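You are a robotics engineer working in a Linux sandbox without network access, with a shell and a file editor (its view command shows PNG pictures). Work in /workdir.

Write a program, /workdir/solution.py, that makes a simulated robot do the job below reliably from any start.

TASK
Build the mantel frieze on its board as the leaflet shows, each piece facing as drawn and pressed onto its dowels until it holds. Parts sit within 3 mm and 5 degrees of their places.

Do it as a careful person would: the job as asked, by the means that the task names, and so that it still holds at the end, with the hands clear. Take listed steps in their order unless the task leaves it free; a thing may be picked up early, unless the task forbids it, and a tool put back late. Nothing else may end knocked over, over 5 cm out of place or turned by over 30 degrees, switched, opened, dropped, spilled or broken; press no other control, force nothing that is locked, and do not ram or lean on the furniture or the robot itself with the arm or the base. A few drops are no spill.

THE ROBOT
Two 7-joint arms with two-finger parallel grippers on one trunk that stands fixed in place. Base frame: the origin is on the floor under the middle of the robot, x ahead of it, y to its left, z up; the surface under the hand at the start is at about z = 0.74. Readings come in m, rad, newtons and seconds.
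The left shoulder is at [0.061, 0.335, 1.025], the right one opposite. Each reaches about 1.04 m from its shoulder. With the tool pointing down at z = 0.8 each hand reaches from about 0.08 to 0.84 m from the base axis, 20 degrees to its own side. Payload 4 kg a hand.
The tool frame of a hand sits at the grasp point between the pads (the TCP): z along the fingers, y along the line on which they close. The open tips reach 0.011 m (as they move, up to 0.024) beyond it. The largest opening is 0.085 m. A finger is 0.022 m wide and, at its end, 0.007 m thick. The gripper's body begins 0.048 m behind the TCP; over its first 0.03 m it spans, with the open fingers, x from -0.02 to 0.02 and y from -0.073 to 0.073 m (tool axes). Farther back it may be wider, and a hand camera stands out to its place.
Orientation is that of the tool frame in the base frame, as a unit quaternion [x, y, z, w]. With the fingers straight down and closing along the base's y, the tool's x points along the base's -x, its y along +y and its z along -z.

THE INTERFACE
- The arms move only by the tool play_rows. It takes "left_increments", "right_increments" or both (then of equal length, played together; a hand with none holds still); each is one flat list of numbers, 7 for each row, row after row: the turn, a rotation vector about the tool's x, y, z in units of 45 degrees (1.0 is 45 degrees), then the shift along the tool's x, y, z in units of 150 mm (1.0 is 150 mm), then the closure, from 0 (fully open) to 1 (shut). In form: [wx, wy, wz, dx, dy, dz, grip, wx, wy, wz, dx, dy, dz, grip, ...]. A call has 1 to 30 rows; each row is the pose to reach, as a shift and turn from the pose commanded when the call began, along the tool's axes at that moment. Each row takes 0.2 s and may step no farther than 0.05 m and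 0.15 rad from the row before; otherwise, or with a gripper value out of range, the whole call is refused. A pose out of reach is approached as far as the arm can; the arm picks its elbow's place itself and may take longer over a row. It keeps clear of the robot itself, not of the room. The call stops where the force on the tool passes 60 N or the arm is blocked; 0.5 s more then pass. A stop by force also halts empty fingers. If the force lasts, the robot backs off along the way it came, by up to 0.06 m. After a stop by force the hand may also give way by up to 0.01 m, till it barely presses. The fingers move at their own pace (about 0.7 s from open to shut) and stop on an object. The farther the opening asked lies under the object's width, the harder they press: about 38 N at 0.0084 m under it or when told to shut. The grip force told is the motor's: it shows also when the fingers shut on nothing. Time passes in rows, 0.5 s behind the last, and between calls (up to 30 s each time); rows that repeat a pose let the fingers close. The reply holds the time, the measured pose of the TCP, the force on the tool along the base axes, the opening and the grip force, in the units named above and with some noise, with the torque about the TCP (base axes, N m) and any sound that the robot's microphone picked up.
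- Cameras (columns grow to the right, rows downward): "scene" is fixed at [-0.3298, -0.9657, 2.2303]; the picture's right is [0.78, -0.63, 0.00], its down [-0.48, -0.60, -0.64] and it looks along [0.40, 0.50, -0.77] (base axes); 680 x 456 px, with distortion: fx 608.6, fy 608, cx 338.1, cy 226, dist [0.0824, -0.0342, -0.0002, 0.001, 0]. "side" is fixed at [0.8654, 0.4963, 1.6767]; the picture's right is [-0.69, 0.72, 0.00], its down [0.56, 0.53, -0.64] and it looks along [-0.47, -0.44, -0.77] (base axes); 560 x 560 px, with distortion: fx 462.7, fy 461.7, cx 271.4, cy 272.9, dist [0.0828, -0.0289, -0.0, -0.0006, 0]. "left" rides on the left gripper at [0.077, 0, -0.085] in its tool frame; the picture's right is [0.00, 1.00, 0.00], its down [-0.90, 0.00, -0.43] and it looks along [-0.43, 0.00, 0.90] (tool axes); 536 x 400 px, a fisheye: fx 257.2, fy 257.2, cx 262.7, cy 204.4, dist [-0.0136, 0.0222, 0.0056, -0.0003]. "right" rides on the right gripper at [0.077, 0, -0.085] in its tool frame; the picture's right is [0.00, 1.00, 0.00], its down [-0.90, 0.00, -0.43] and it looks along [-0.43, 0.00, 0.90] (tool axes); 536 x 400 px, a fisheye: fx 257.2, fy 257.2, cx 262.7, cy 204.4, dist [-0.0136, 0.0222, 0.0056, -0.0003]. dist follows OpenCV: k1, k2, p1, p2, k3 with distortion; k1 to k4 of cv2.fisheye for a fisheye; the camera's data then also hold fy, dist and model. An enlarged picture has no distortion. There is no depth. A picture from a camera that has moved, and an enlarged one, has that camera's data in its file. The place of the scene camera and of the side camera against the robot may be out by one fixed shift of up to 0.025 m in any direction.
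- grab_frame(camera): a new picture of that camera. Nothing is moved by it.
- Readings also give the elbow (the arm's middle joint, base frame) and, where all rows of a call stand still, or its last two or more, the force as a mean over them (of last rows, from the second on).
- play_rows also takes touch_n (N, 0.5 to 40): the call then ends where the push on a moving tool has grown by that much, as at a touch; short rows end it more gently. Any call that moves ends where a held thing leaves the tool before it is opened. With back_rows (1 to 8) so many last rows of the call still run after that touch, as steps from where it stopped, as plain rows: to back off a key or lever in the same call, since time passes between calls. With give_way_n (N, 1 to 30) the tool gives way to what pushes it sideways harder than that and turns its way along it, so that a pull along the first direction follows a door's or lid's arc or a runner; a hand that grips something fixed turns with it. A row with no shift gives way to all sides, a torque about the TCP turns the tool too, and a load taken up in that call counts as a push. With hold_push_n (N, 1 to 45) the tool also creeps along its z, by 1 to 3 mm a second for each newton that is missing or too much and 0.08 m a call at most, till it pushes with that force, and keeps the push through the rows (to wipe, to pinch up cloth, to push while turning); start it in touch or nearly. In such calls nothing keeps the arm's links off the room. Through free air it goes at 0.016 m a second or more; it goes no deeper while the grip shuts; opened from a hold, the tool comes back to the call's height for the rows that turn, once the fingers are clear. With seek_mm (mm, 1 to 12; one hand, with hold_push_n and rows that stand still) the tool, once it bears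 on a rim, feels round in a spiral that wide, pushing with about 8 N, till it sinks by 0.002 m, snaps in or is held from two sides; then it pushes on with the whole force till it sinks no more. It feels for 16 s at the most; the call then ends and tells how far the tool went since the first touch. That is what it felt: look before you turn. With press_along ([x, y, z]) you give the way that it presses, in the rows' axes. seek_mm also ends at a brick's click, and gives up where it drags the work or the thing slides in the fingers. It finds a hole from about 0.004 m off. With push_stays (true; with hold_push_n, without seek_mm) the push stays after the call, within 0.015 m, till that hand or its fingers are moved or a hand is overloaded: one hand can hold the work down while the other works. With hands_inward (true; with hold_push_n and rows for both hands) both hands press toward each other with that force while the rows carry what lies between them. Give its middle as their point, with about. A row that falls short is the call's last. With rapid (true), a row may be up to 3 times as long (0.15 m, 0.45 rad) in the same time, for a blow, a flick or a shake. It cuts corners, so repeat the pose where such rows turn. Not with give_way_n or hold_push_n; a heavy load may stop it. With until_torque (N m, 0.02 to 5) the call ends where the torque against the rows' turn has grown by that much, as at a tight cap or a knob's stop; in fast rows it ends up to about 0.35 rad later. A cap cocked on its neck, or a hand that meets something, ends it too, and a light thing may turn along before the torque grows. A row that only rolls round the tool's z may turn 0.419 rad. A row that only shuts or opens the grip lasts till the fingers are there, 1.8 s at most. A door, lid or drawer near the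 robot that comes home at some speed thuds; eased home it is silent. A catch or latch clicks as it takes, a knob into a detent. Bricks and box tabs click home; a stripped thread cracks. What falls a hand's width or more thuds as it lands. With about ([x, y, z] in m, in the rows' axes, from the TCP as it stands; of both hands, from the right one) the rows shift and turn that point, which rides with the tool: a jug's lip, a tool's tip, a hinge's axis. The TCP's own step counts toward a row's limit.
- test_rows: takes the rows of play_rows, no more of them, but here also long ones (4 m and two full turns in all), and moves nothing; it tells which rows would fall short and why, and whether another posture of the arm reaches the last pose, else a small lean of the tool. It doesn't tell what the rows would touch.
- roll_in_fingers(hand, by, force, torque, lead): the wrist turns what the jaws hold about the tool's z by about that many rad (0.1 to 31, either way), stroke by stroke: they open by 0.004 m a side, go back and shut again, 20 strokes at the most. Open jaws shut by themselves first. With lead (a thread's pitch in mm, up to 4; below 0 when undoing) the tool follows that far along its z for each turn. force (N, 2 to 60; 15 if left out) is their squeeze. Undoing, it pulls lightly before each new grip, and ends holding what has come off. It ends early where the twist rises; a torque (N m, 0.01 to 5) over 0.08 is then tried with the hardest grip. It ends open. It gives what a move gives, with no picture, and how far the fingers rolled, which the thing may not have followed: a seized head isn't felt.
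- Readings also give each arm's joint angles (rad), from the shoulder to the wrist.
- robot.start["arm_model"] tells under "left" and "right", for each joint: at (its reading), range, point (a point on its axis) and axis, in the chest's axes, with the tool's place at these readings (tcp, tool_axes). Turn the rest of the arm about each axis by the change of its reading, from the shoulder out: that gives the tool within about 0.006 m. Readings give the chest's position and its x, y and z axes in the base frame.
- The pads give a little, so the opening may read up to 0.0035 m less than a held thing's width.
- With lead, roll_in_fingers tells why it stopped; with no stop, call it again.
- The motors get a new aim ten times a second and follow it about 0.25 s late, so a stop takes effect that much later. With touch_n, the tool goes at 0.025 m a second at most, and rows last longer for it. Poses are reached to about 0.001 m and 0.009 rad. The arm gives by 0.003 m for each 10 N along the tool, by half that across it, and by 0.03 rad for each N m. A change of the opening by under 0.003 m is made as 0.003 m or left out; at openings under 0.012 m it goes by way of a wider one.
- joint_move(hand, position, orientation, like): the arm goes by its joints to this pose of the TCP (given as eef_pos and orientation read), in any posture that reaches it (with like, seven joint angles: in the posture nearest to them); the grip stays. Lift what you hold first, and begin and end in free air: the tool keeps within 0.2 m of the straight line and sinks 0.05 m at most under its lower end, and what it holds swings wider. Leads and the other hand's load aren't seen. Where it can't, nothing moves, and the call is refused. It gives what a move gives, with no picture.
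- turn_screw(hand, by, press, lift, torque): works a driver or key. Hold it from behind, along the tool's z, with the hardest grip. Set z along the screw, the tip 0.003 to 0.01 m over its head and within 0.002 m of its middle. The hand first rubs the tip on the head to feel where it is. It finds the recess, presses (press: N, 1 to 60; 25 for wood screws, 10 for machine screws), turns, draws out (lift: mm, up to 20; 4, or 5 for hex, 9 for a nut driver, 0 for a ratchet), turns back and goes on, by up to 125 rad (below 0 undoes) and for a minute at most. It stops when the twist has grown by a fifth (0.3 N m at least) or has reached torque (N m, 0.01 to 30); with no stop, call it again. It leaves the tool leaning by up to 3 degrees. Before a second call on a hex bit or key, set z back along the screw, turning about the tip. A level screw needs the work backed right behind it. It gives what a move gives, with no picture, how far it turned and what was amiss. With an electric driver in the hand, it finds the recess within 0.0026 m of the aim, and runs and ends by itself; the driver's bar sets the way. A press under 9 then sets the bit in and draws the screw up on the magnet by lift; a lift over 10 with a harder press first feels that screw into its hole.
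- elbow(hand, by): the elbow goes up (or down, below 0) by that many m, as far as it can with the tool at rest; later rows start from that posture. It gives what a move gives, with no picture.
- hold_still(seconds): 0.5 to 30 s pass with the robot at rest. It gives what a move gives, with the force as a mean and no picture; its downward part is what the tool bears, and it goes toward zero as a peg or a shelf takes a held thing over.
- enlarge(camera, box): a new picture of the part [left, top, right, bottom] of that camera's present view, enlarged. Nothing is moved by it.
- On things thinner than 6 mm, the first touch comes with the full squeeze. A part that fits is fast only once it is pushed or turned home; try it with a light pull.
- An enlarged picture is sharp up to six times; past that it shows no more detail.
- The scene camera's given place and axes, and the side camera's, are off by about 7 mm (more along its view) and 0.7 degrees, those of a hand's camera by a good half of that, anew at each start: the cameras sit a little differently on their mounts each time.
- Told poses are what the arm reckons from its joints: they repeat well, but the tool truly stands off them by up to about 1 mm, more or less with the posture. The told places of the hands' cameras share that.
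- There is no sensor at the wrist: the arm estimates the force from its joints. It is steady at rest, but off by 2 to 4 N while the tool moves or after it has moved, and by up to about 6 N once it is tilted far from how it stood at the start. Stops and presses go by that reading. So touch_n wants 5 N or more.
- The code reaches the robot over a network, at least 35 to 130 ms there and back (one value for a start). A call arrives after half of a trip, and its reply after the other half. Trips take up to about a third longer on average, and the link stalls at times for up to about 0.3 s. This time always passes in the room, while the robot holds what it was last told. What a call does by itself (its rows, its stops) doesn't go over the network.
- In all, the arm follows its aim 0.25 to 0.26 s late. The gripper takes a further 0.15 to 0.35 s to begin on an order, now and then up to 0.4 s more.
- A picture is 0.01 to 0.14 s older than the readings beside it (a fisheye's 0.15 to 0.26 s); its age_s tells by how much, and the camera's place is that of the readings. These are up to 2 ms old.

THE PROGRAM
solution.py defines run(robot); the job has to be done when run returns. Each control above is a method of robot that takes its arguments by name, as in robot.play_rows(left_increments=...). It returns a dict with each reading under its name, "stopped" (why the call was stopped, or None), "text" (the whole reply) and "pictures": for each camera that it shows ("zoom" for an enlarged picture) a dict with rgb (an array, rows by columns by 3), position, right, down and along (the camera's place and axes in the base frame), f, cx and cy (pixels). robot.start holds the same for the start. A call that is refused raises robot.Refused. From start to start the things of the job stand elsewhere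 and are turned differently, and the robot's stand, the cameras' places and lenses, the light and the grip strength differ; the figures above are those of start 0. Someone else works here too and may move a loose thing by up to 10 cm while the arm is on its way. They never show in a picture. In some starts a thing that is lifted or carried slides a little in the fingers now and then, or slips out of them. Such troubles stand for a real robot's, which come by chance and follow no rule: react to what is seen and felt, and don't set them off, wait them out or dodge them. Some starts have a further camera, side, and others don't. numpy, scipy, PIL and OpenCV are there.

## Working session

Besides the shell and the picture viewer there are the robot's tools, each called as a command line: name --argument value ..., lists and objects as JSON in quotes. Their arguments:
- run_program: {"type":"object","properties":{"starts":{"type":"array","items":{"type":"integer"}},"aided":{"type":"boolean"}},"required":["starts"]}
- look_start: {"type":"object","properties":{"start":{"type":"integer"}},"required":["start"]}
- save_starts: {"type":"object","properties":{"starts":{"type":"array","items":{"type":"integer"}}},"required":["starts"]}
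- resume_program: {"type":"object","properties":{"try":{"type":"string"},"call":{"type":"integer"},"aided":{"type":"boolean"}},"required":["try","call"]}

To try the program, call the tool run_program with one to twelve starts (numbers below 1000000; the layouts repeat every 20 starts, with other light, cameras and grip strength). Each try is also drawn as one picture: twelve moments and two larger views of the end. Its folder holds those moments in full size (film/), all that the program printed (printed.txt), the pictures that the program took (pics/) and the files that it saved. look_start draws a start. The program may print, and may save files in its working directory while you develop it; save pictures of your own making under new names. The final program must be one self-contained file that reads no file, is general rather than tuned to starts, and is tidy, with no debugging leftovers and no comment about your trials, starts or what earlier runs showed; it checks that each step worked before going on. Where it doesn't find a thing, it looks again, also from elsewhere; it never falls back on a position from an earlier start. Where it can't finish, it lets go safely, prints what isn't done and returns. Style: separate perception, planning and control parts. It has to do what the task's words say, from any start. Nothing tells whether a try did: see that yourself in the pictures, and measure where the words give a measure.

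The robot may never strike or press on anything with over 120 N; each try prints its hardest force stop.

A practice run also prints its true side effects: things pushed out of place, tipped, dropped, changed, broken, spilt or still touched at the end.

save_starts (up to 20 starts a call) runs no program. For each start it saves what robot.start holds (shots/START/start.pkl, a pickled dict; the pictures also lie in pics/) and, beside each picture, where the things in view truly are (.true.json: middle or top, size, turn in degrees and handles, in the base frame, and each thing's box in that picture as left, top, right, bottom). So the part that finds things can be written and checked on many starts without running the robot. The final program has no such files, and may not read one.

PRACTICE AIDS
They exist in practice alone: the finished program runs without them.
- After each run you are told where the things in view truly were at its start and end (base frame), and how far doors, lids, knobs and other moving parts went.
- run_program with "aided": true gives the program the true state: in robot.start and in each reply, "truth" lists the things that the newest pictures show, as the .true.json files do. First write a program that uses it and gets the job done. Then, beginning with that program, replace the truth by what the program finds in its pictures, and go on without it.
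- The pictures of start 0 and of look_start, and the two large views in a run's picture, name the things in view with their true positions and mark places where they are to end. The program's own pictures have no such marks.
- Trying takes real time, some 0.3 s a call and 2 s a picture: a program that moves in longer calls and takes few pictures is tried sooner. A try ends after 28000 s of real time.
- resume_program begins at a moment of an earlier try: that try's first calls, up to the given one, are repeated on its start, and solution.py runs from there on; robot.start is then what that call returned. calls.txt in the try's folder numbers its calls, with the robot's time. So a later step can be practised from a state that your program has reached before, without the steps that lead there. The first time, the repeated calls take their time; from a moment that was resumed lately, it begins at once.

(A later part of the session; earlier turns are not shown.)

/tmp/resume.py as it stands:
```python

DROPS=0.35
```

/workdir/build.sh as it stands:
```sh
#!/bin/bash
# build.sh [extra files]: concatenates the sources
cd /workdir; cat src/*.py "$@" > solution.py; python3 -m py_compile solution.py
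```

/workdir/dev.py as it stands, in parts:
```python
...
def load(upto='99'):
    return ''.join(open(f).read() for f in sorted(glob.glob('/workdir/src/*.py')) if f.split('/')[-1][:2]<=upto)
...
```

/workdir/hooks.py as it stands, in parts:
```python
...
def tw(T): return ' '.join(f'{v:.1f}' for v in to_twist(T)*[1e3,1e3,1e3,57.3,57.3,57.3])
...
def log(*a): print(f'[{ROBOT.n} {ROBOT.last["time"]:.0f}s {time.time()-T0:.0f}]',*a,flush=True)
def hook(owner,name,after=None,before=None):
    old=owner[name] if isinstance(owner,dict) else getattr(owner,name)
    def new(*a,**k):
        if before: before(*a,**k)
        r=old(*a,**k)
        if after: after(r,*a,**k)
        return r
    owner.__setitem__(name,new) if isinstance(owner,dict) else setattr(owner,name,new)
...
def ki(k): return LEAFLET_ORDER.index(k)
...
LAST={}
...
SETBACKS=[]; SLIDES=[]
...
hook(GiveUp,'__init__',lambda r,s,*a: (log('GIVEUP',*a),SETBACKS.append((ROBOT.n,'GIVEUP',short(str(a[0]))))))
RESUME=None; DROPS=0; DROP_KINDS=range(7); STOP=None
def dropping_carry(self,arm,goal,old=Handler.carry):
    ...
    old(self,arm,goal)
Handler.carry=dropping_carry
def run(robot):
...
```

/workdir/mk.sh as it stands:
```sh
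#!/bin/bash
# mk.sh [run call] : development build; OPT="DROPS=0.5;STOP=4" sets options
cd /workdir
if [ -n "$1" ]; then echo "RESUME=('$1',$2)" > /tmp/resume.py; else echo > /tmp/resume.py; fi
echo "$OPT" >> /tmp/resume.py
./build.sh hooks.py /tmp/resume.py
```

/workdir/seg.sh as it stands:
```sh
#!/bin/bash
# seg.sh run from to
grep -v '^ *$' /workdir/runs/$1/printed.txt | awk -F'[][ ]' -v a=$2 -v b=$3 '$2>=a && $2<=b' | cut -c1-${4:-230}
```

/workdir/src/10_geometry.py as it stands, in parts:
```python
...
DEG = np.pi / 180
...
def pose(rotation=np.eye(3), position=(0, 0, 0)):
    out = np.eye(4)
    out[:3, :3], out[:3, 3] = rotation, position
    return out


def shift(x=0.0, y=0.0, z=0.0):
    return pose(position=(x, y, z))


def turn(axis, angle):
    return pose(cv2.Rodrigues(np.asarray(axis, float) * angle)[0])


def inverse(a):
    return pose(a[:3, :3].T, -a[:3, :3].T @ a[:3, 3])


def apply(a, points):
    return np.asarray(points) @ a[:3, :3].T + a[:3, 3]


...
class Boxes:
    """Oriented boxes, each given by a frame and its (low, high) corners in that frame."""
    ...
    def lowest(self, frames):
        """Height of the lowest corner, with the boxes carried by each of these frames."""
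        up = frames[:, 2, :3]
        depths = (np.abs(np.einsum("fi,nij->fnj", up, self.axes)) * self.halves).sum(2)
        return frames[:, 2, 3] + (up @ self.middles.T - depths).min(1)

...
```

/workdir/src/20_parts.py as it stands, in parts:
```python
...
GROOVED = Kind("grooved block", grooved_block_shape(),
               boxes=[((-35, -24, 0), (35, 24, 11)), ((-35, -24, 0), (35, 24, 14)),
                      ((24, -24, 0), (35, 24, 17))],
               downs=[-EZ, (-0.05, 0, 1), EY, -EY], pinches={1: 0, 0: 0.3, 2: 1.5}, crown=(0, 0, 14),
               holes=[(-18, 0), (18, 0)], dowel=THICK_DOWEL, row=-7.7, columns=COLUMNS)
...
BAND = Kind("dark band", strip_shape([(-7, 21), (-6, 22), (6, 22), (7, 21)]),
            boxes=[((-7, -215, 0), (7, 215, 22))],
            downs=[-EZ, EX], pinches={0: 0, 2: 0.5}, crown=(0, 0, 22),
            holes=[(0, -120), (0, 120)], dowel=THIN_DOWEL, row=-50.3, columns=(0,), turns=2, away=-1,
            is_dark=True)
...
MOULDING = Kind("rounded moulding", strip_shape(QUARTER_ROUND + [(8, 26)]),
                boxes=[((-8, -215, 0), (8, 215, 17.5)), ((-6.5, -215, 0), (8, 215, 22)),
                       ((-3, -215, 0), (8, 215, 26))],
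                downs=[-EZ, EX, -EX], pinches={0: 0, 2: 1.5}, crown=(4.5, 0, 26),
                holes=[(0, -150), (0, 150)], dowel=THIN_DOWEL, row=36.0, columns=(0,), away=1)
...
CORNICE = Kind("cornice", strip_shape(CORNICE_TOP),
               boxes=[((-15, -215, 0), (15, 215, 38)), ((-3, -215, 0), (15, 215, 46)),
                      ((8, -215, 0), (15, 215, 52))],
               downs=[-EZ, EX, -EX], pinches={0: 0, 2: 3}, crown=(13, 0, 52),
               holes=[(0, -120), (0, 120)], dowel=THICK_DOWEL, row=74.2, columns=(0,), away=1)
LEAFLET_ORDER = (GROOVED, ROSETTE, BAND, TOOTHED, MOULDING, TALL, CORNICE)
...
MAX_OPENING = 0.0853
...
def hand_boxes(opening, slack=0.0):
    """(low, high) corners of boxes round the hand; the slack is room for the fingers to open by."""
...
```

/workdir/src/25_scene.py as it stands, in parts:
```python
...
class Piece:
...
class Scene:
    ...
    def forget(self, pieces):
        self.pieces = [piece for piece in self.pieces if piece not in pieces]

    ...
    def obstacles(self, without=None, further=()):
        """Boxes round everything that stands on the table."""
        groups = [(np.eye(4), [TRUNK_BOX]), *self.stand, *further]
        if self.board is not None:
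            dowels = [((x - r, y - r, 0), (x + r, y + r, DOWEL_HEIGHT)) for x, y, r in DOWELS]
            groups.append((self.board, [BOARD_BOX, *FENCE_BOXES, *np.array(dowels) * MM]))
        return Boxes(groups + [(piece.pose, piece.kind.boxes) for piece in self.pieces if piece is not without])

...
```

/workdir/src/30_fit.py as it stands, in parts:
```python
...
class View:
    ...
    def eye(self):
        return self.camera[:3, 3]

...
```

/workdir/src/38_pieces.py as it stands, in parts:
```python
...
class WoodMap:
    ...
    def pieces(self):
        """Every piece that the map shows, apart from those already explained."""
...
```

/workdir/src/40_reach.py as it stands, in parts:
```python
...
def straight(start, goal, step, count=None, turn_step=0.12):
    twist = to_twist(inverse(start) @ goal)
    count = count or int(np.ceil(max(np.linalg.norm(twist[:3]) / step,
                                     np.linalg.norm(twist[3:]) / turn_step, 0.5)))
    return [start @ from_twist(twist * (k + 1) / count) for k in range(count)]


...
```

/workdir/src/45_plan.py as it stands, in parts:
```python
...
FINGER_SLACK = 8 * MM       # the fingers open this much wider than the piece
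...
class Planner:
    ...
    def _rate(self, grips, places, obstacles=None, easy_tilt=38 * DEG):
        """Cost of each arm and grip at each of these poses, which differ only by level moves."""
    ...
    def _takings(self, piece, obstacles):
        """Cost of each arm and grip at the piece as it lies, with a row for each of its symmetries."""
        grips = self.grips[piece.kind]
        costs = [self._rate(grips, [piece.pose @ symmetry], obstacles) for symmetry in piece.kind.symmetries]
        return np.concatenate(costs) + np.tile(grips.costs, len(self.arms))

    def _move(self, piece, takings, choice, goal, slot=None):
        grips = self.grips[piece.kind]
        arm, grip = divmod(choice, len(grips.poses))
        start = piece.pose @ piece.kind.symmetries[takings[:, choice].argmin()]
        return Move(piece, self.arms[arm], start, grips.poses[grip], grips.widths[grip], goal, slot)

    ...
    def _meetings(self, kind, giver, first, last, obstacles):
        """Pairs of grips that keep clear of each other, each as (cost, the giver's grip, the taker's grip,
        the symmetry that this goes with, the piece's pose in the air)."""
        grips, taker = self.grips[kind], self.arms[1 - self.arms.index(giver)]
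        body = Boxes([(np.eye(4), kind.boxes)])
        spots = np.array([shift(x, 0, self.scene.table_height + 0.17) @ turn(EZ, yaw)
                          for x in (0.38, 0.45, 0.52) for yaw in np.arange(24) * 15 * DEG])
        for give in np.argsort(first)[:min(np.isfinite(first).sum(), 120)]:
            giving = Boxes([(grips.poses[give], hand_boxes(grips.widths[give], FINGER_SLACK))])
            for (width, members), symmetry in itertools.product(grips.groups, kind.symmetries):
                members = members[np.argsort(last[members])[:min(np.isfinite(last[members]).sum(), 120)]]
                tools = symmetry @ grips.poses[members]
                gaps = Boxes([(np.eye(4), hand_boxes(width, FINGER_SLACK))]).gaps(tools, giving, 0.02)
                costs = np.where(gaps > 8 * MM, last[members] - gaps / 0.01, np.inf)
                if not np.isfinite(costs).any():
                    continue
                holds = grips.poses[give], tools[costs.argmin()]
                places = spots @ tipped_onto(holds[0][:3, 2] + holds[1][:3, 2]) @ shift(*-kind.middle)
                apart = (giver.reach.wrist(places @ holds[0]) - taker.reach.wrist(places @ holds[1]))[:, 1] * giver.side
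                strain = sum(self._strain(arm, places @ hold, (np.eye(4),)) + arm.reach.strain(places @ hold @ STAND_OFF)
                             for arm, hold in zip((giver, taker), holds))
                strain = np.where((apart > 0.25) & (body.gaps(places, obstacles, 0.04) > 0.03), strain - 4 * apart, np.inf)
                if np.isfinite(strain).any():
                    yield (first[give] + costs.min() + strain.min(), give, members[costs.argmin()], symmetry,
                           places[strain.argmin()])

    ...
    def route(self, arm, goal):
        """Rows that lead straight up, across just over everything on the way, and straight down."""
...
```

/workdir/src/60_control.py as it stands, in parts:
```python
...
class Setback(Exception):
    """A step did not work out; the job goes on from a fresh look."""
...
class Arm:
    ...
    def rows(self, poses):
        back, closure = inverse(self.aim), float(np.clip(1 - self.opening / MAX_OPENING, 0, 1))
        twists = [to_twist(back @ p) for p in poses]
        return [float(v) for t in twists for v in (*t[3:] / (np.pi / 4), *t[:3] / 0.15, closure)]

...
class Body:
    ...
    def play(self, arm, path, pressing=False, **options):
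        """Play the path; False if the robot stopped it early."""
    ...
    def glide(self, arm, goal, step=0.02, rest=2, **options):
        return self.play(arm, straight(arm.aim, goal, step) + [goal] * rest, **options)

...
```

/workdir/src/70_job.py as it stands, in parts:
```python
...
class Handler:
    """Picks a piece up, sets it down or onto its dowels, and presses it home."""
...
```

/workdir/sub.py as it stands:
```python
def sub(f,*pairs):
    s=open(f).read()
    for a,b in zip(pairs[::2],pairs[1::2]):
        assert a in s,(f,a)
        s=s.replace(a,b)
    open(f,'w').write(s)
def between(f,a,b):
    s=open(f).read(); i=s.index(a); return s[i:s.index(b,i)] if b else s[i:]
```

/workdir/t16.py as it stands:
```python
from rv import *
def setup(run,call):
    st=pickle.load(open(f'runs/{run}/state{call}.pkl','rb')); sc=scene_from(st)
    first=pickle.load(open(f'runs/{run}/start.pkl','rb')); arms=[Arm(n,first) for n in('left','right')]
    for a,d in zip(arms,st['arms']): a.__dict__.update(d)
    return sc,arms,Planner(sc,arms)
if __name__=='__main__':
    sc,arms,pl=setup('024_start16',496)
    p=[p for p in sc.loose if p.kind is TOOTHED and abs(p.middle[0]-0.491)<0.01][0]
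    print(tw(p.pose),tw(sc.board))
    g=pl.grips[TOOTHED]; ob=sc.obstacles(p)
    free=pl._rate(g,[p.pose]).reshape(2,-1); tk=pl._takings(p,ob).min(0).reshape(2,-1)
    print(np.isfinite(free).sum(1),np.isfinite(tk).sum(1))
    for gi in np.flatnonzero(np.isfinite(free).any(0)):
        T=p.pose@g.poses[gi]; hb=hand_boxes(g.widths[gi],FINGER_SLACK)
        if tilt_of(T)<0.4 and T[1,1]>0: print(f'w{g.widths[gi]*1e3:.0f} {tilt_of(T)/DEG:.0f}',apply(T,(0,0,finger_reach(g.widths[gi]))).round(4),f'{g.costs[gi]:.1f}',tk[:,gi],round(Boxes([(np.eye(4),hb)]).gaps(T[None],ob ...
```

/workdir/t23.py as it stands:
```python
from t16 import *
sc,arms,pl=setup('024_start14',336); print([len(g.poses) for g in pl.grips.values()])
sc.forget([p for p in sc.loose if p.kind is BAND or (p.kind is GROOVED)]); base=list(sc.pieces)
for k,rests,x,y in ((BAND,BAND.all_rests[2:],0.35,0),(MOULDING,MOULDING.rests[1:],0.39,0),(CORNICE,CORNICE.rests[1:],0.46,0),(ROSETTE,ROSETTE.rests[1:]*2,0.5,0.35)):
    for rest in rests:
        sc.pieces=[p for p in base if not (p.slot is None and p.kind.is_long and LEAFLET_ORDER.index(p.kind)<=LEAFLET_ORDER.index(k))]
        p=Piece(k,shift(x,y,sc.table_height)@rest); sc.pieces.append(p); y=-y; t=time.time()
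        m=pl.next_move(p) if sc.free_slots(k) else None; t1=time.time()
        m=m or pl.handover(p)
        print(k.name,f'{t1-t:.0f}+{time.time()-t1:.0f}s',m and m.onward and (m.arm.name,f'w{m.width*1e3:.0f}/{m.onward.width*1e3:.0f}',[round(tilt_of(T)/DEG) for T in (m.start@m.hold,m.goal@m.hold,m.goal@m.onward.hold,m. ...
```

```bash
cd /workdir; cat > t24.py <<'EOF'
from t16 import *
sc,arms,pl=setup('024_start14',336)
sc.forget([p for p in sc.loose if p.kind is BAND or (p.kind is GROOVED)]); base=list(sc.pieces)
for k,rest,x in ((BAND,BAND.rests[1],0.35),(MOULDING,MOULDING.rests[1],0.39),(MOULDING,MOULDING.rests[2],0.39),(CORNICE,CORNICE.rests[1],0.46),(CORNICE,CORNICE.rests[2],0.46)):
    sc.pieces=[p for p in base if not (p.slot is None and p.kind.is_long and LEAFLET_ORDER.index(p.kind)<=LEAFLET_ORDER.index(k))]
    p=Piece(k,shift(x,0,sc.table_height)@rest); sc.pieces.append(p); g=pl.grips[k]; ob=sc.obstacles(p)
    first=pl._takings(p,ob).min(0).reshape(2,-1)[0]; last=pl._rate(g,[shift(.45,0,.74)])[0].reshape(2,-1)[1]+g.costs
    F=np.flatnonzero(np.isfinite(first)); L=np.flatnonzero(np.isfinite(last)); print(k.name,len(F),len(L),set(g.widths[F].round(3)),set(g.widths[L].round(3)))
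    if not len(F): continue
    hand=Boxes([(np.eye(4),hand_boxes(g.widths[L[0]],FINGER_SLACK))]); out=[]
    for i in F[::3]:
        gaps=hand.gaps(g.poses[L],Boxes([(g.poses[i],hand_boxes(g.widths[i],FINGER_SLACK))]),0.02); c=np.where(gaps>.008,first[i]+last[L],np.inf); j=c.argmin()
        out.append((round(float(c[j]),1),int((first<first[i]).sum()),int((last<last[L[j]]).sum()),round(gaps[j]*1e3),tw(g.poses[i]),'|',tw(g.poses[L[j]]),round(gaps.max()*1e3)))
    for o in sorted(out)[:4]: print('  ',*o)
EOF
python3 t24.py
```

```text
dark band 508 683 {np.float64(0.022)} {np.float64(0.014)}
   3.1 328 306 9 -20.2 -21.8 11.0 -72.7 63.7 -63.7 | 0.0 18.9 35.2 119.3 119.3 -15.7 19
   3.2 108 568 8 20.2 14.8 11.0 72.7 -63.7 -63.7 | 0.0 -25.3 32.0 -119.3 -119.3 -15.7 12
   3.2 189 476 8 21.0 18.0 11.0 75.7 -58.1 -58.1 | 0.0 -22.2 34.4 -123.4 -123.4 -8.1 13
   3.2 403 226 9 21.0 25.3 11.0 -61.5 -80.2 80.2 | 0.0 -15.2 34.4 -123.4 -123.4 -8.1 20
rounded moulding 406 473 {np.float64(0.026)} {np.float64(0.016)}
   4.0 70 351 8 -21.5 -12.0 13.0 -69.3 69.3 -69.3 | 0.0 25.2 28.3 110.4 110.4 -29.6 9
   4.0 84 351 10 -19.0 -14.6 13.0 65.6 74.8 74.8 | 0.0 25.2 28.3 110.4 110.4 -29.6 12
   4.0 184 206 8 -20.1 -21.3 13.0 -78.5 52.4 -52.4 | 0.0 18.6 32.0 119.3 119.3 -15.7 14
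   4.1 88 359 8 -20.1 -14.8 13.0 -78.5 52.4 -52.4 | 0.0 24.9 28.1 119.3 119.3 -15.7 12
rounded moulding 406 473 {np.float64(0.026)} {np.float64(0.016)}
   3.7 128 230 9 19.7 -17.7 13.0 61.5 -80.2 -80.2 | 0.0 21.2 28.5 114.9 114.9 -22.9 14
   4.0 84 351 10 19.0 -14.6 13.0 65.6 -74.8 -74.8 | 0.0 25.2 28.3 110.4 110.4 -29.6 12
   4.0 184 206 8 20.1 -21.3 13.0 -78.5 -52.4 52.4 | 0.0 18.6 32.0 119.3 119.3 -15.7 14
   4.0 208 190 9 21.5 -19.0 13.0 -69.3 -69.3 69.3 | 0.0 18.3 28.4 110.4 110.4 -29.6 15
cornice 888 720 {np.float64(0.052)} {np.float64(0.03)}
   5.0 202 490 9 -16.5 -10.6 26.0 61.5 80.2 80.2 | 0.0 21.4 44.1 110.4 110.4 -29.6 15
   5.0 418 330 8 -16.5 -16.9 26.0 -75.7 58.1 -58.1 | 0.0 14.5 44.0 110.4 110.4 -29.6 20
   5.0 428 330 8 -17.9 -17.2 26.0 61.5 80.2 80.2 | 0.0 14.5 44.0 110.4 110.4 -29.6 20
   5.1 212 490 9 -17.9 -11.0 26.0 -75.7 58.1 -58.1 | 0.0 21.4 44.1 110.4 110.4 -29.6 15
cornice 888 720 {np.float64(0.052)} {np.float64(0.03)}
   5.0 182 490 10 21.8 -12.1 26.0 61.5 -80.2 -80.2 | 0.0 21.4 44.1 110.4 110.4 -29.6 16
   5.0 202 490 9 16.5 -10.6 26.0 -75.7 -58.1 58.1 | 0.0 21.4 44.1 110.4 110.4 -29.6 15
   5.0 422 330 10 21.8 -18.3 26.0 61.5 -80.2 -80.2 | 0.0 14.5 44.0 110.4 110.4 -29.6 20
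   5.0 428 330 8 17.9 -17.2 26.0 -75.7 -58.1 58.1 | 0.0 14.5 44.0 110.4 110.4 -29.6 20
```

```bash
cd /workdir; cat > ed1.py <<'EOF'
from sub import *
f='src/45_plan.py'
sub(f,'''        for give in np.argsort(first)[:min(np.isfinite(first).sum(), 120)]:
''','''        gives = np.argsort(first)[:np.isfinite(first).sum()]
        for give in gives[::len(gives) // 80 + 1]:
''','members[np.argsort(last[members])[:min(np.isfinite(last[members]).sum(), 120)]]','members[np.isfinite(last[members])]')
EOF
python3 ed1.py; python3 t23.py
```

```text
[4260, 48, 1586, 5364, 1512, 8204, 2654]
dark band 0+7s ('right', 'w22/14', [8, 46, 46, 23], '516.0 -7.1 902.6 -20.2 47.2 70.3', '|', '-20.2 -21.8 11.0 -72.7 63.7 -63.7', '|', '0.0 20.3 28.6 114.9 -114.9 22.9', '|', '534.0 364.0 740.0 -0.0 -0.0 -60.0')
dark band 0+7s ('right', 'w22/14', [8, 46, 46, 23], '516.0 -7.1 902.6 -20.2 47.2 70.3', '|', '-20.2 -21.8 11.0 -72.7 63.7 -63.7', '|', '0.0 20.3 28.6 114.9 -114.9 22.9', '|', '534.0 364.0 740.0 -0.0 -0.0 -60.0')
rounded moulding 0+5s ('right', 'w26/16', [0, 45, 45, 30], '513.2 -7.7 902.0 -10.6 54.9 69.4', '|', '-21.5 -12.0 13.0 -69.3 69.3 -69.3', '|', '0.0 25.2 28.3 110.4 110.4 -29.6', '|', '474.0 349.0 740.0 0.0 0.0 -30.0')
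rounded moulding 0+5s ('right', 'w26/16', [0, 45, 45, 30], '526.8 -7.7 902.0 -10.6 -54.9 -69.4', '|', '21.5 -12.0 13.0 -69.3 -69.3 69.3', '|', '0.0 25.2 28.3 110.4 110.4 -29.6', '|', '474.0 349.0 740.0 0.0 0.0 -30.0')
cornice 1+6s ('left', 'w52/30', [15, 49, 49, 30], '506.4 14.1 892.9 14.1 49.2 -56.2', '|', '-25.9 13.2 26.0 75.7 58.1 58.1', '|', '0.0 -21.4 44.1 -110.4 -110.4 -29.6', '|', '429.0 4.0 740.0 -0.0 0.0 180.0')
cornice 1+5s ('right', 'w52/30', [15, 49, 49, 30], '533.6 -14.1 892.9 -14.1 -49.2 -56.2', '|', '13.3 -16.0 26.0 61.5 -80.2 -80.2', '|', '0.0 21.4 44.1 110.4 110.4 -29.6', '|', '429.0 4.0 740.0 -0.0 0.0 180.0')
rosette 0+1s ('right', 'w42/42', [30, 75, 75, 0], '520.0 -6.4 908.3 -75.0 0.0 0.0', '|', '0.0 -10.7 -13.3 -23.5 -23.5 -87.8', '|', '-0.0 0.0 24.0 0.0 180.0 -0.0', '|', '474.0 349.0 740.0 -0.0 0.0 -150.0')
rosette 0+0s None
```

```bash
cd /workdir; cat > ed1.py <<'EOF'
from sub import *
f='src/45_plan.py'
sub(f,'''                strain = np.where((apart > 0.25) & (body.gaps(places, obstacles, 0.04) > 0.03), strain - 4 * apart, np.inf)
''','''                room = body.gaps(places, obstacles, 0.1)
                strain = np.where((apart > 0.25) & (room > 0.03), strain - 4 * apart - 15 * room, np.inf)
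''')
sub('hooks.py',between('hooks.py','RESUME=None; DROPS','Handler.carry='),
'''RESUME=None; DROPS=0; DROP_KINDS=range(7); STOP=None; TIMES=1; ROLL=(0,0); WHEN=(0.2,1)
def dropping_carry(self,arm,goal,old=Handler.carry):
    k=ki(arm.load.kind); key=('dropped',len(self.scene.placed))
    if k in DROP_KINDS and RNG.random()<DROPS and LAST.get(key,0)<TIMES and np.abs((inverse(self.scene.board)@goal)[:2,3]).max()<0.2 and abs((inverse(self.scene.board)@goal)[0,3])<0.085 and goal[2,2]>0.99:
        LAST[key]=LAST.get(key,0)+1
        path=self.planner.route(arm,goal@arm.hold); n=max(2,int(len(path)*RNG.uniform(*WHEN)))
        if ROLL[1]:
            self.body.play(arm,path[:n]); P=arm.aim@inverse(arm.hold); m=apply(P,arm.load.kind.middle); a=RNG.uniform(*ROLL)*DEG*RNG.choice([-1,1])
            R=shift(*m)@turn(P[:3,1],a)@shift(*-m)@arm.aim; low=Boxes([(np.eye(4),hand_boxes(arm.width+0.02))]).lowest(R[None])[0]
            R=shift(z=max(0,self.scene.table_height+0.06-low))@R; self.body.glide(arm,R); path=[R]*8; n=4
        self.body.play(arm,path[:max(n-3,1)]); piece,arm.load=arm.load,None
        part=path[max(n-3,1):n+3]; part=straight(arm.aim,part[0],0.045)+part[1:]; rows=np.reshape(arm.rows(part),(-1,7)); rows[1:,6]=max(0,1-(arm.width+0.02)/MAX_OPENING)
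        self.body._move(arm,part[-1],False,'play_rows',**{arm.name+'_increments':rows.ravel().tolist()})
        piece.pose=arm.pose@inverse(arm.hold); arm.opening=arm.width+0.008; self.body.glide(arm,shift(z=0.03)@arm.aim)
        raise Setback('TEST DROP '+piece.kind.name[:4])
    old(self,arm,goal)
def on_route(rows,pl,arm,goal):
    body=Boxes([(np.eye(4),hand_boxes(arm.width))]+([(inverse(arm.hold),arm.load.kind.boxes)] if arm.load else []))
    g=body.gaps(np.array(rows),pl.scene.obstacles(arm.load),0.01)
    if g.min()<0.002: log('   ROUTE gap',(g*1e3).round().astype(int)); SETBACKS.append((ROBOT.n,f'gap {g.min()*1e3:.0f}')) if g[2:-2].size and g[2:-2].min()<0 else 0
hook(Planner,'route',on_route)
''')
EOF
python3 ed1.py; grep "checkpoint \(dark\|round\|corn\)" runs/024_start15/printed.txt
```

```text
[332 677s 422] == checkpoint dark band
[356 733s 450] == checkpoint dark band
[580 1145s 713] == checkpoint rounded moulding
[893 1742s 1120] == checkpoint cornice
[908 1784s 1143] == checkpoint cornice
```

```bash
cd /workdir; OPT="DROPS=1;STOP=8;TIMES=3;ROLL=(50,70);WHEN=(0.1,0.9)" ./mk.sh 024_start15 332
```

```text
(no output)
```

resume_program --try "024_start15" --call 332

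```text
start 15: the program ran to its end; ended at 3875 s after 1025 calls; force stops 0; side effects: none; picture: runs/025_start15/film.png
truly, at the start (base frame, m): grooved block middle [0.427, 0.287, 0.748], turned -168.0 degrees; grooved block middle [0.513, 0.23, 0.748], turned -19.0 degrees; grooved block middle [0.761, 0.262, 0.748], turned 118.0 degrees; grooved block middle [0.659, 0.232, 0.748], turned -84.0 degrees; round rosette middle [0.563, 0.42, 0.747], turned 168.0 degrees; round rosette middle [0.674, 0.318, 0.747], turned -106.0 degrees; round rosette middle [0.529, 0.342, 0.747], turned -60.0 degrees; dark flat band middle [0.352, -0.076, 0.751], turned -88.0 degrees; toothed strip middle [0.484, -0.396, 0.748], turned 81.0 degrees; toothed strip middle [0.371, -0.43, 0.748], turned -178.0 degrees; toothed strip middle [0.467, -0.491, 0.748], turned 11.0 degrees; toothed strip middle [0.629, -0.338, 0.748], turned 28.0 degrees; rounded moulding middle [0.414, -0.082, 0.753], turned -92.0 degrees; tall block middle [0.702, -0.538, 0.747], turned -178.0 degrees; tall block middle [0.378, -0.372, 0.747], turned 62.0 degrees; tall block middle [0.734, 0.016, 0.757], turned 96.0 degrees
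truly, at the end (base frame, m): grooved block middle [0.602, 0.01, 0.767], turned -90.0 degrees; grooved block middle [0.602, 0.13, 0.767], turned -90.0 degrees; grooved block middle [0.602, -0.23, 0.767], turned -90.0 degrees; grooved block middle [0.602, -0.11, 0.767], turned -90.0 degrees; round rosette middle [0.602, -0.05, 0.765], turned -140.0 degrees; round rosette middle [0.602, -0.17, 0.765], turned -165.0 degrees; round rosette middle [0.602, 0.07, 0.765], turned -31.0 degrees; dark flat band middle [0.428, -0.06, 0.751], turned -90.0 degrees; toothed strip middle [0.484, -0.396, 0.748], turned 81.0 degrees; toothed strip middle [0.371, -0.43, 0.748], turned -178.0 degrees; toothed strip middle [0.467, -0.491, 0.748], turned 11.0 degrees; toothed strip middle [0.629, -0.338, 0.748], turned 28.0 degrees; rounded moulding middle [0.411, -0.082, 0.753], turned -91.0 degrees; tall block middle [0.702, -0.538, 0.747], turned -178.0 degrees; tall block middle [0.378, -0.372, 0.747], turned 62.0 degrees; tall block middle [0.734, 0.016, 0.757], turned 96.0 degrees
                                                                                                                                                                                                                                                                                                                                                                                                                                                                                                                                                                                                                                                                                                                                                                                                                                                                                                                                                                                                                                                                                                                                                                                                                                                                                                                                                     
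[1357 3875s 1936] 471 MB END 7 hold; [(352, 'TEST DROP dark'), (431, 'something is in way under dark band'), (543, 'fingers met something on their way to dark band'), (672, 'there is no way to bring dark band to its place'), (771, 'there is no way to bring dark band to its place'), (894, 'fingers met something on their way to dark band'), (938, 'there is no way to bring dark band to its place'), (1054, 'fingers met something on their way to dark band'), (1081, 'fingers met something on their way to dark band'), (1108, 'fingers met something on their way to dark band'), (1135, 'fingers met something on their way to dark band'), (1161, 'fingers met something on their way to dark band'), (1189, 'fingers met something on their way to dark band'), (1218, 'fingers met something on their way to dark band'), (1245, 'fingers met something on their way to dark band'), (1271, 'fingers met something on their way to dark band'), (1299, 'fingers met something on their way to dark band'), (1328, 'fingers met something on their way to dark band'), (1355, 'fingers met something on their way to dark band'), (1355, 'GIVEUP', 'fingers met something on their way to dark band')] slides [386] stuck []
```

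```bash
cd /workdir; ./seg.sh 025_start15 340 700 250
```

```text
[343 710s 307] track True 0.75 0.1 0.0 -0.1 -0.0 -0.0 0.0
[347 716s 310]   picked w13.9 [ 0.6 -0.6 -2.2]
[349 720s 313]    MISS left 0.2 1.9 16.4 -47.3 -0.2 0.1 goal [ 0.5788 -0.0504  0.852 ] z [-0.9367 -0.0009 -0.35  ] x [-0.0004  1.     -0.0016] post [ 0.8973  2.5281  0.4956 -2.393 ] q [ 0.55   1.386  0.089  0.091 -0.305  1.99  -2.171] time: 720.5 | l
[352 724s 315] SETBACK TEST DROP dark
[357 736s 321] refresh [0, 0, 0, 4, 1, 4, 1] 
[364 749s 342]   window [ 0.5549 -0.2654  0.7654] 0.84 0.376 523.4 -50.3 768.7 0.1 -116.3 -0.1
[364 749s 342] SEARCH [360, 362, 364] 2 (0.555, -0.265, 0.74) (-0.0, -1.0, -0.0) -> dark1(0.514,-0.050,180) 0.38 ASKEW z0.764 up[ 0.9   0.   -0.44]
[369 777s 351] == checkpoint dark band
[369 777s 351] HANDOVER dark1(0.514,-0.050,180) 0.38 ASKEW z0.764 up[ 0.9   0.   -0.44] None
[374 790s 358] refresh [0, 0, 1, 4, 1, 4, 1] corn0(0.467,-0.056,0) 1.60
[376 796s 361] profile corn0(0.464,-0.056,0) 1.60
[376 796s 361] ASIDE corn0(0.464,-0.056,0) 1.60 ('left', array([0.579, 0.327, 0.74 ]), 60)
[380 809s 367] track True 0.46 1.1 -0.0 0.2 -0.0 0.0 -0.5
[384 816s 370]   picked w29.9 [ 0.6  1.  -5. ]
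[386 821s 375]   held 0.68 slide -0.0 0.1 3.3 0.1 -0.0 -0.2 | at -104.7 377.5 14.9 0.5 0.0 60.0 | 
[388 825s 377]   release 
[390 827s 378] == checkpoint dark band
[394 837s 383] refresh [1, 0, 0, 4, 0, 4, 1] groo2(0.419,0.094,-100) 0.08
[401 850s 404]   window [ 0.5131 -0.2653  0.7654] 0.79 0.376 522.7 -50.0 767.5 0.1 -113.0 0.1
[401 850s 404] SEARCH [397, 399, 401] 2 (0.513, -0.265, 0.74) (-0.0, -1.0, -0.0) -> dark1(0.513,-0.050,-180) 0.38 ASKEW z0.763 up[ 0.92 -0.   -0.39]
[406 878s 427] HANDOVER dark1(0.512,-0.050,-180) 0.38 ASKEW z0.764 up[ 0.92  0.   -0.39] ('left', 'w22/14', '517.0 7.3 902.7 45.6 -26.5 98.6', 'holds', '20.2 -14.8 11.0 65.6 -74.8 -74.8', '|', '0.0 25.3 32.0 119.3 119.3 -15.7', 'to', '429.0 -78.0 740
[409 898s 433] track True 0.80 -0.5 -0.0 -1.3 -0.1 -6.1 0.7
[413 904s 436]   picked w22.1 [ 1.3  2.  -1.3]
[416 912s 442]   held 0.88 slide -0.0 0.1 -0.1 -0.1 -0.6 0.0 | at -42.1 57.7 145.0 24.6 42.8 -71.1 | 
[421 926s 450]   both hold 0.0139 [0.03 0.57 0.3 ] [-0.06 -2.19 -1.16]
[429 949s 464]   held 0.79 slide -0.7 0.4 -2.5 0.1 -1.3 -0.0 | at -130.5 -28.4 21.0 -1.3 0.4 -0.2 | 
[431 951s 466]    ! stopped in row 3 (right hand): touch None
[431 951s 466] SETBACK something is in the way under the dark band
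[434 956s 469]    ! stopped in row 5 (right hand): touch None
[434 956s 469]   release 
[441 971s 476] refresh [0, 0, 0, 4, 0, 4, 2] corn0(0.421,-0.071,180) 1.11
[441 971s 476] == checkpoint dark band
[446 985s 482] refresh [0, 0, 0, 4, 0, 4, 2] corn0(0.420,-0.073,180) 0.99
[448 990s 484] profile roun0(0.427,-0.070,-1) 0.99
[474 1068s 530] refresh [0, 0, 0, 4, 0, 3, 2] corn0(0.420,-0.061,180) 0.93, corn0(0.578,0.327,60) 0.82, tall1(0.701,-0.539,-87) 0.19, tall1(0.377,-0.372,-27) 0.14, toot0(0.466,-0.491,100) 0.13, toot0(0.483,-0.397,171) 0.19, toot0(0.629,-0.339,118) 0.
[477 1087s 537] refresh [0, 0, 0, 4, 0, 3, 2] corn0(0.420,-0.073,180) 1.07
[479 1093s 540] profile corn0(0.419,-0.072,-180) 1.07
[482 1102s 544] refresh [0, 0, 0, 4, 0, 3, 2] corn0(0.579,0.327,60) 1.70
[486 1115s 550] profile corn0(0.578,0.327,60) 1.70
[492 1135s 557] refresh [0, 0, 0, 4, 0, 3, 2] 
[499 1148s 574]   window [ 0.6496 -0.2657  0.7654] 0.15 -0.016 522.1 -90.2 800.4 -31.1 127.7 11.2
[499 1148s 574] SEARCH [495, 497, 499] 2 (0.65, -0.266, 0.74) (-0.0, -1.0, -0.0) -> None
[503 1170s 582] refresh [0, 0, 0, 4, 0, 3, 2] 
[512 1190s 602]   window [ 0.5496 -0.2657  0.7654] None
[512 1190s 602] SEARCH [508, 510, 512] 2 (0.55, -0.266, 0.74) (-0.0, -1.0, -0.0) -> None
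[517 1216s 611] refresh [0, 0, 0, 4, 0, 3, 2] 
[526 1235s 631]   window [ 0.4496 -0.2656  0.7654] 0.68 0.118 398.3 -80.8 776.7 6.7 89.2 5.9
[526 1235s 631] SEARCH [522, 524, 526] 2 (0.45, -0.266, 0.74) (-0.0, -1.0, -0.0) -> dark1(0.409,-0.081,-1) 0.12 ASKEW z0.777 up[-0.99  0.14  0.01]
[531 1259s 638] HANDOVER dark1(0.410,-0.078,-1) 0.12 ASKEW z0.716 up[-0.99 -0.13  0.  ] None
[536 1271s 644] refresh [0, 0, 2, 5, 0, 3, 1] dark0(0.430,-0.062,180) 1.00, toot2(0.414,0.110,-1) 0.16
[538 1277s 647] profile dark0(0.429,-0.062,-180) 1.00
[538 1277s 647] ASIDE dark0(0.429,-0.062,-180) 1.00 ('right', array([ 0.639, -0.438,  0.74 ]), 150)
[541 1283s 650] track True 0.55 -0.1 0.0 0.1 0.1 -0.0 -0.3
[543 1286s 651]    ! stopped in row 6 (right hand): touch None
[543 1286s 651] SETBACK the fingers met something on their way to the dark band
[548 1299s 657] refresh [0, 0, 2, 5, 0, 3, 1] dark0(0.430,-0.060,-0) 0.71
[557 1319s 677]   window [ 0.4295 -0.2753  0.7654] 0.73 0.606 428.0 -60.7 740.2 0.0 -0.2 -0.2
[557 1319s 677] SEARCH [553, 555, 557] 2 (0.43, -0.275, 0.74) (-0.0, -1.0, 0.0) -> dark0(0.428,-0.061,180) 0.61
[557 1319s 677] == checkpoint dark band
[562 1344s 686] refresh [0, 0, 1, 5, 0, 3, 1] 
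[575 1386s 715]   window [ 0.4077 -0.2933  0.7654] 0.54 0.403 411.6 -83.1 742.4 -0.4 -0.0 -0.6
[575 1386s 715] SEARCH [567, 571, 575] 2 (0.408, -0.293, 0.74) (-0.01, -1.0, -0.0) -> None
[580 1413s 725] refresh [0, 0, 0, 5, 0, 3, 2] corn0(0.420,-0.073,180) 0.88
[584 1425s 730] profile corn0(0.420,-0.073,180) 0.88
[610 1503s 774] refresh [0, 0, 0, 4, 0, 3, 2] corn0(0.578,0.327,60) 0.82, corn0(0.420,-0.060,180) 0.96, tall1(0.701,-0.539,-88) 0.20, tall1(0.377,-0.372,-26) 0.12, toot0(0.466,-0.490,100) 0.15, toot0(0.483,-0.397,171) 0.18, toot0(0.629,-0.339,119) 0.
[613 1521s 781] refresh [0, 0, 0, 4, 0, 3, 2] corn0(0.420,-0.073,180) 1.04
[615 1527s 784] profile corn0(0.419,-0.072,-180) 1.04
[618 1536s 788] refresh [0, 0, 0, 4, 0, 3, 2] corn0(0.579,0.327,60) 1.74
[622 1549s 794] profile corn0(0.579,0.327,60) 1.74
[628 1569s 802] refresh [0, 0, 0, 4, 0, 3, 2] 
[635 1582s 821]   window [ 0.6496 -0.2657  0.7654] None
[635 1582s 821] SEARCH [631, 633, 635] 2 (0.65, -0.266, 0.74) (-0.0, -1.0, -0.0) -> None
[639 1607s 830] refresh [0, 0, 0, 4, 0, 3, 2] 
[648 1626s 853]   window [ 0.5496 -0.2657  0.7654] None
[648 1626s 853] SEARCH [644, 646, 648] 2 (0.55, -0.266, 0.74) (-0.0, -1.0, -0.0) -> None
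[653 1653s 863] refresh [0, 0, 0, 4, 0, 3, 2] 
[662 1673s 888]   window [ 0.4496 -0.2656  0.7654] 0.60 0.098 400.0 -80.7 769.3 4.2 104.0 4.4
[662 1673s 888] SEARCH [658, 660, 662] 2 (0.45, -0.266, 0.74) (-0.0, -1.0, -0.0) -> dark1(0.411,-0.081,1) 0.10 ASKEW z0.767 up[-0.97  0.09 -0.24]
[667 1700s 896] HANDOVER dark1(0.412,-0.080,-0) 0.10 ASKEW z0.764 up[-0.98  0.09 -0.16] None
[672 1713s 901] refresh [0, 0, 1, 4, 0, 3, 1] 
[672 1713s 901] SETBACK there is no way to bring the dark band to its place
[677 1727s 907] refresh [0, 0, 0, 4, 0, 3, 2] corn0(0.420,-0.073,180) 1.18
[677 1727s 907] == checkpoint dark band
[682 1740s 913] refresh [0, 0, 0, 4, 0, 3, 2] corn0(0.420,-0.073,180) 1.02
[684 1746s 916] profile roun0(0.427,-0.071,-1) 1.02
```

View /workdir/runs/025_start15/film.png

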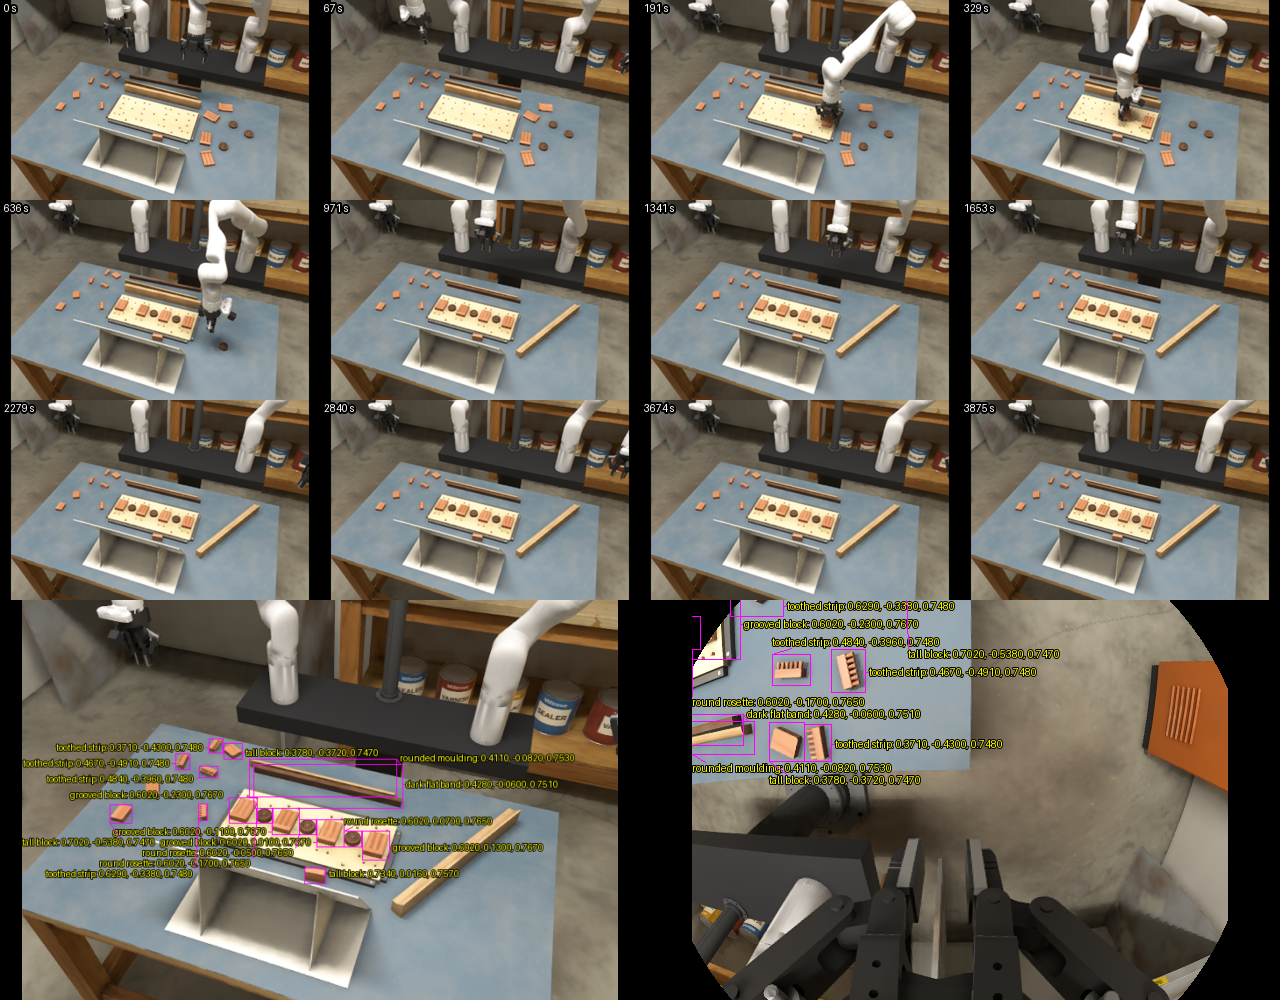

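```bash
cd /workdir; ls; wc -l src/*; cat build.sh mk.sh
```

```text
__pycache__
ba.py
ba2.py
build.sh
data
dev.py
dims.py
dims2.py
e1.py
e2.py
e3.py
e4.py
e5.py
e6.py
e7.py
e8.py
ed1.py
hooks.py
hv.py
mk.sh
mont.py
pics
pr.sh
runs
rv.py
seg.sh
shots
sol_021.py
solution.py
src
src_bak1
st.py
start0
sub.py
sv.py
t1.py
t10.py
t11.py
t12.py
t13.py
t14.py
t15.py
t16.py
t17.py
t18.py
t19.py
t2.py
t20.py
t21.py
t22.py
t23.py
t24.py
t3.py
t4.py
t5.py
t6.py
t7.py
t8.py
t9.py
top.py
v
xl2.py
xl3.py
xlib.py
    10 src/00_head.py
   196 src/10_geometry.py
   207 src/20_parts.py
    88 src/25_scene.py
   137 src/30_fit.py
    76 src/32_board.py
    26 src/34_calibrate.py
   108 src/36_survey.py
   151 src/38_pieces.py
   176 src/39_fallen.py
   101 src/39z_track.py
   105 src/40_reach.py
   382 src/45_plan.py
   125 src/60_control.py
   565 src/70_job.py
  2453 total
#!/bin/bash
# build.sh [extra files]: concatenates the sources
cd /workdir; cat src/*.py "$@" > solution.py; python3 -m py_compile solution.py
#!/bin/bash
# mk.sh [run call] : development build; OPT="DROPS=0.5;STOP=4" sets options
cd /workdir
if [ -n "$1" ]; then echo "RESUME=('$1',$2)" > /tmp/resume.py; else echo > /tmp/resume.py; fi
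echo "$OPT" >> /tmp/resume.py
./build.sh hooks.py /tmp/resume.py
```

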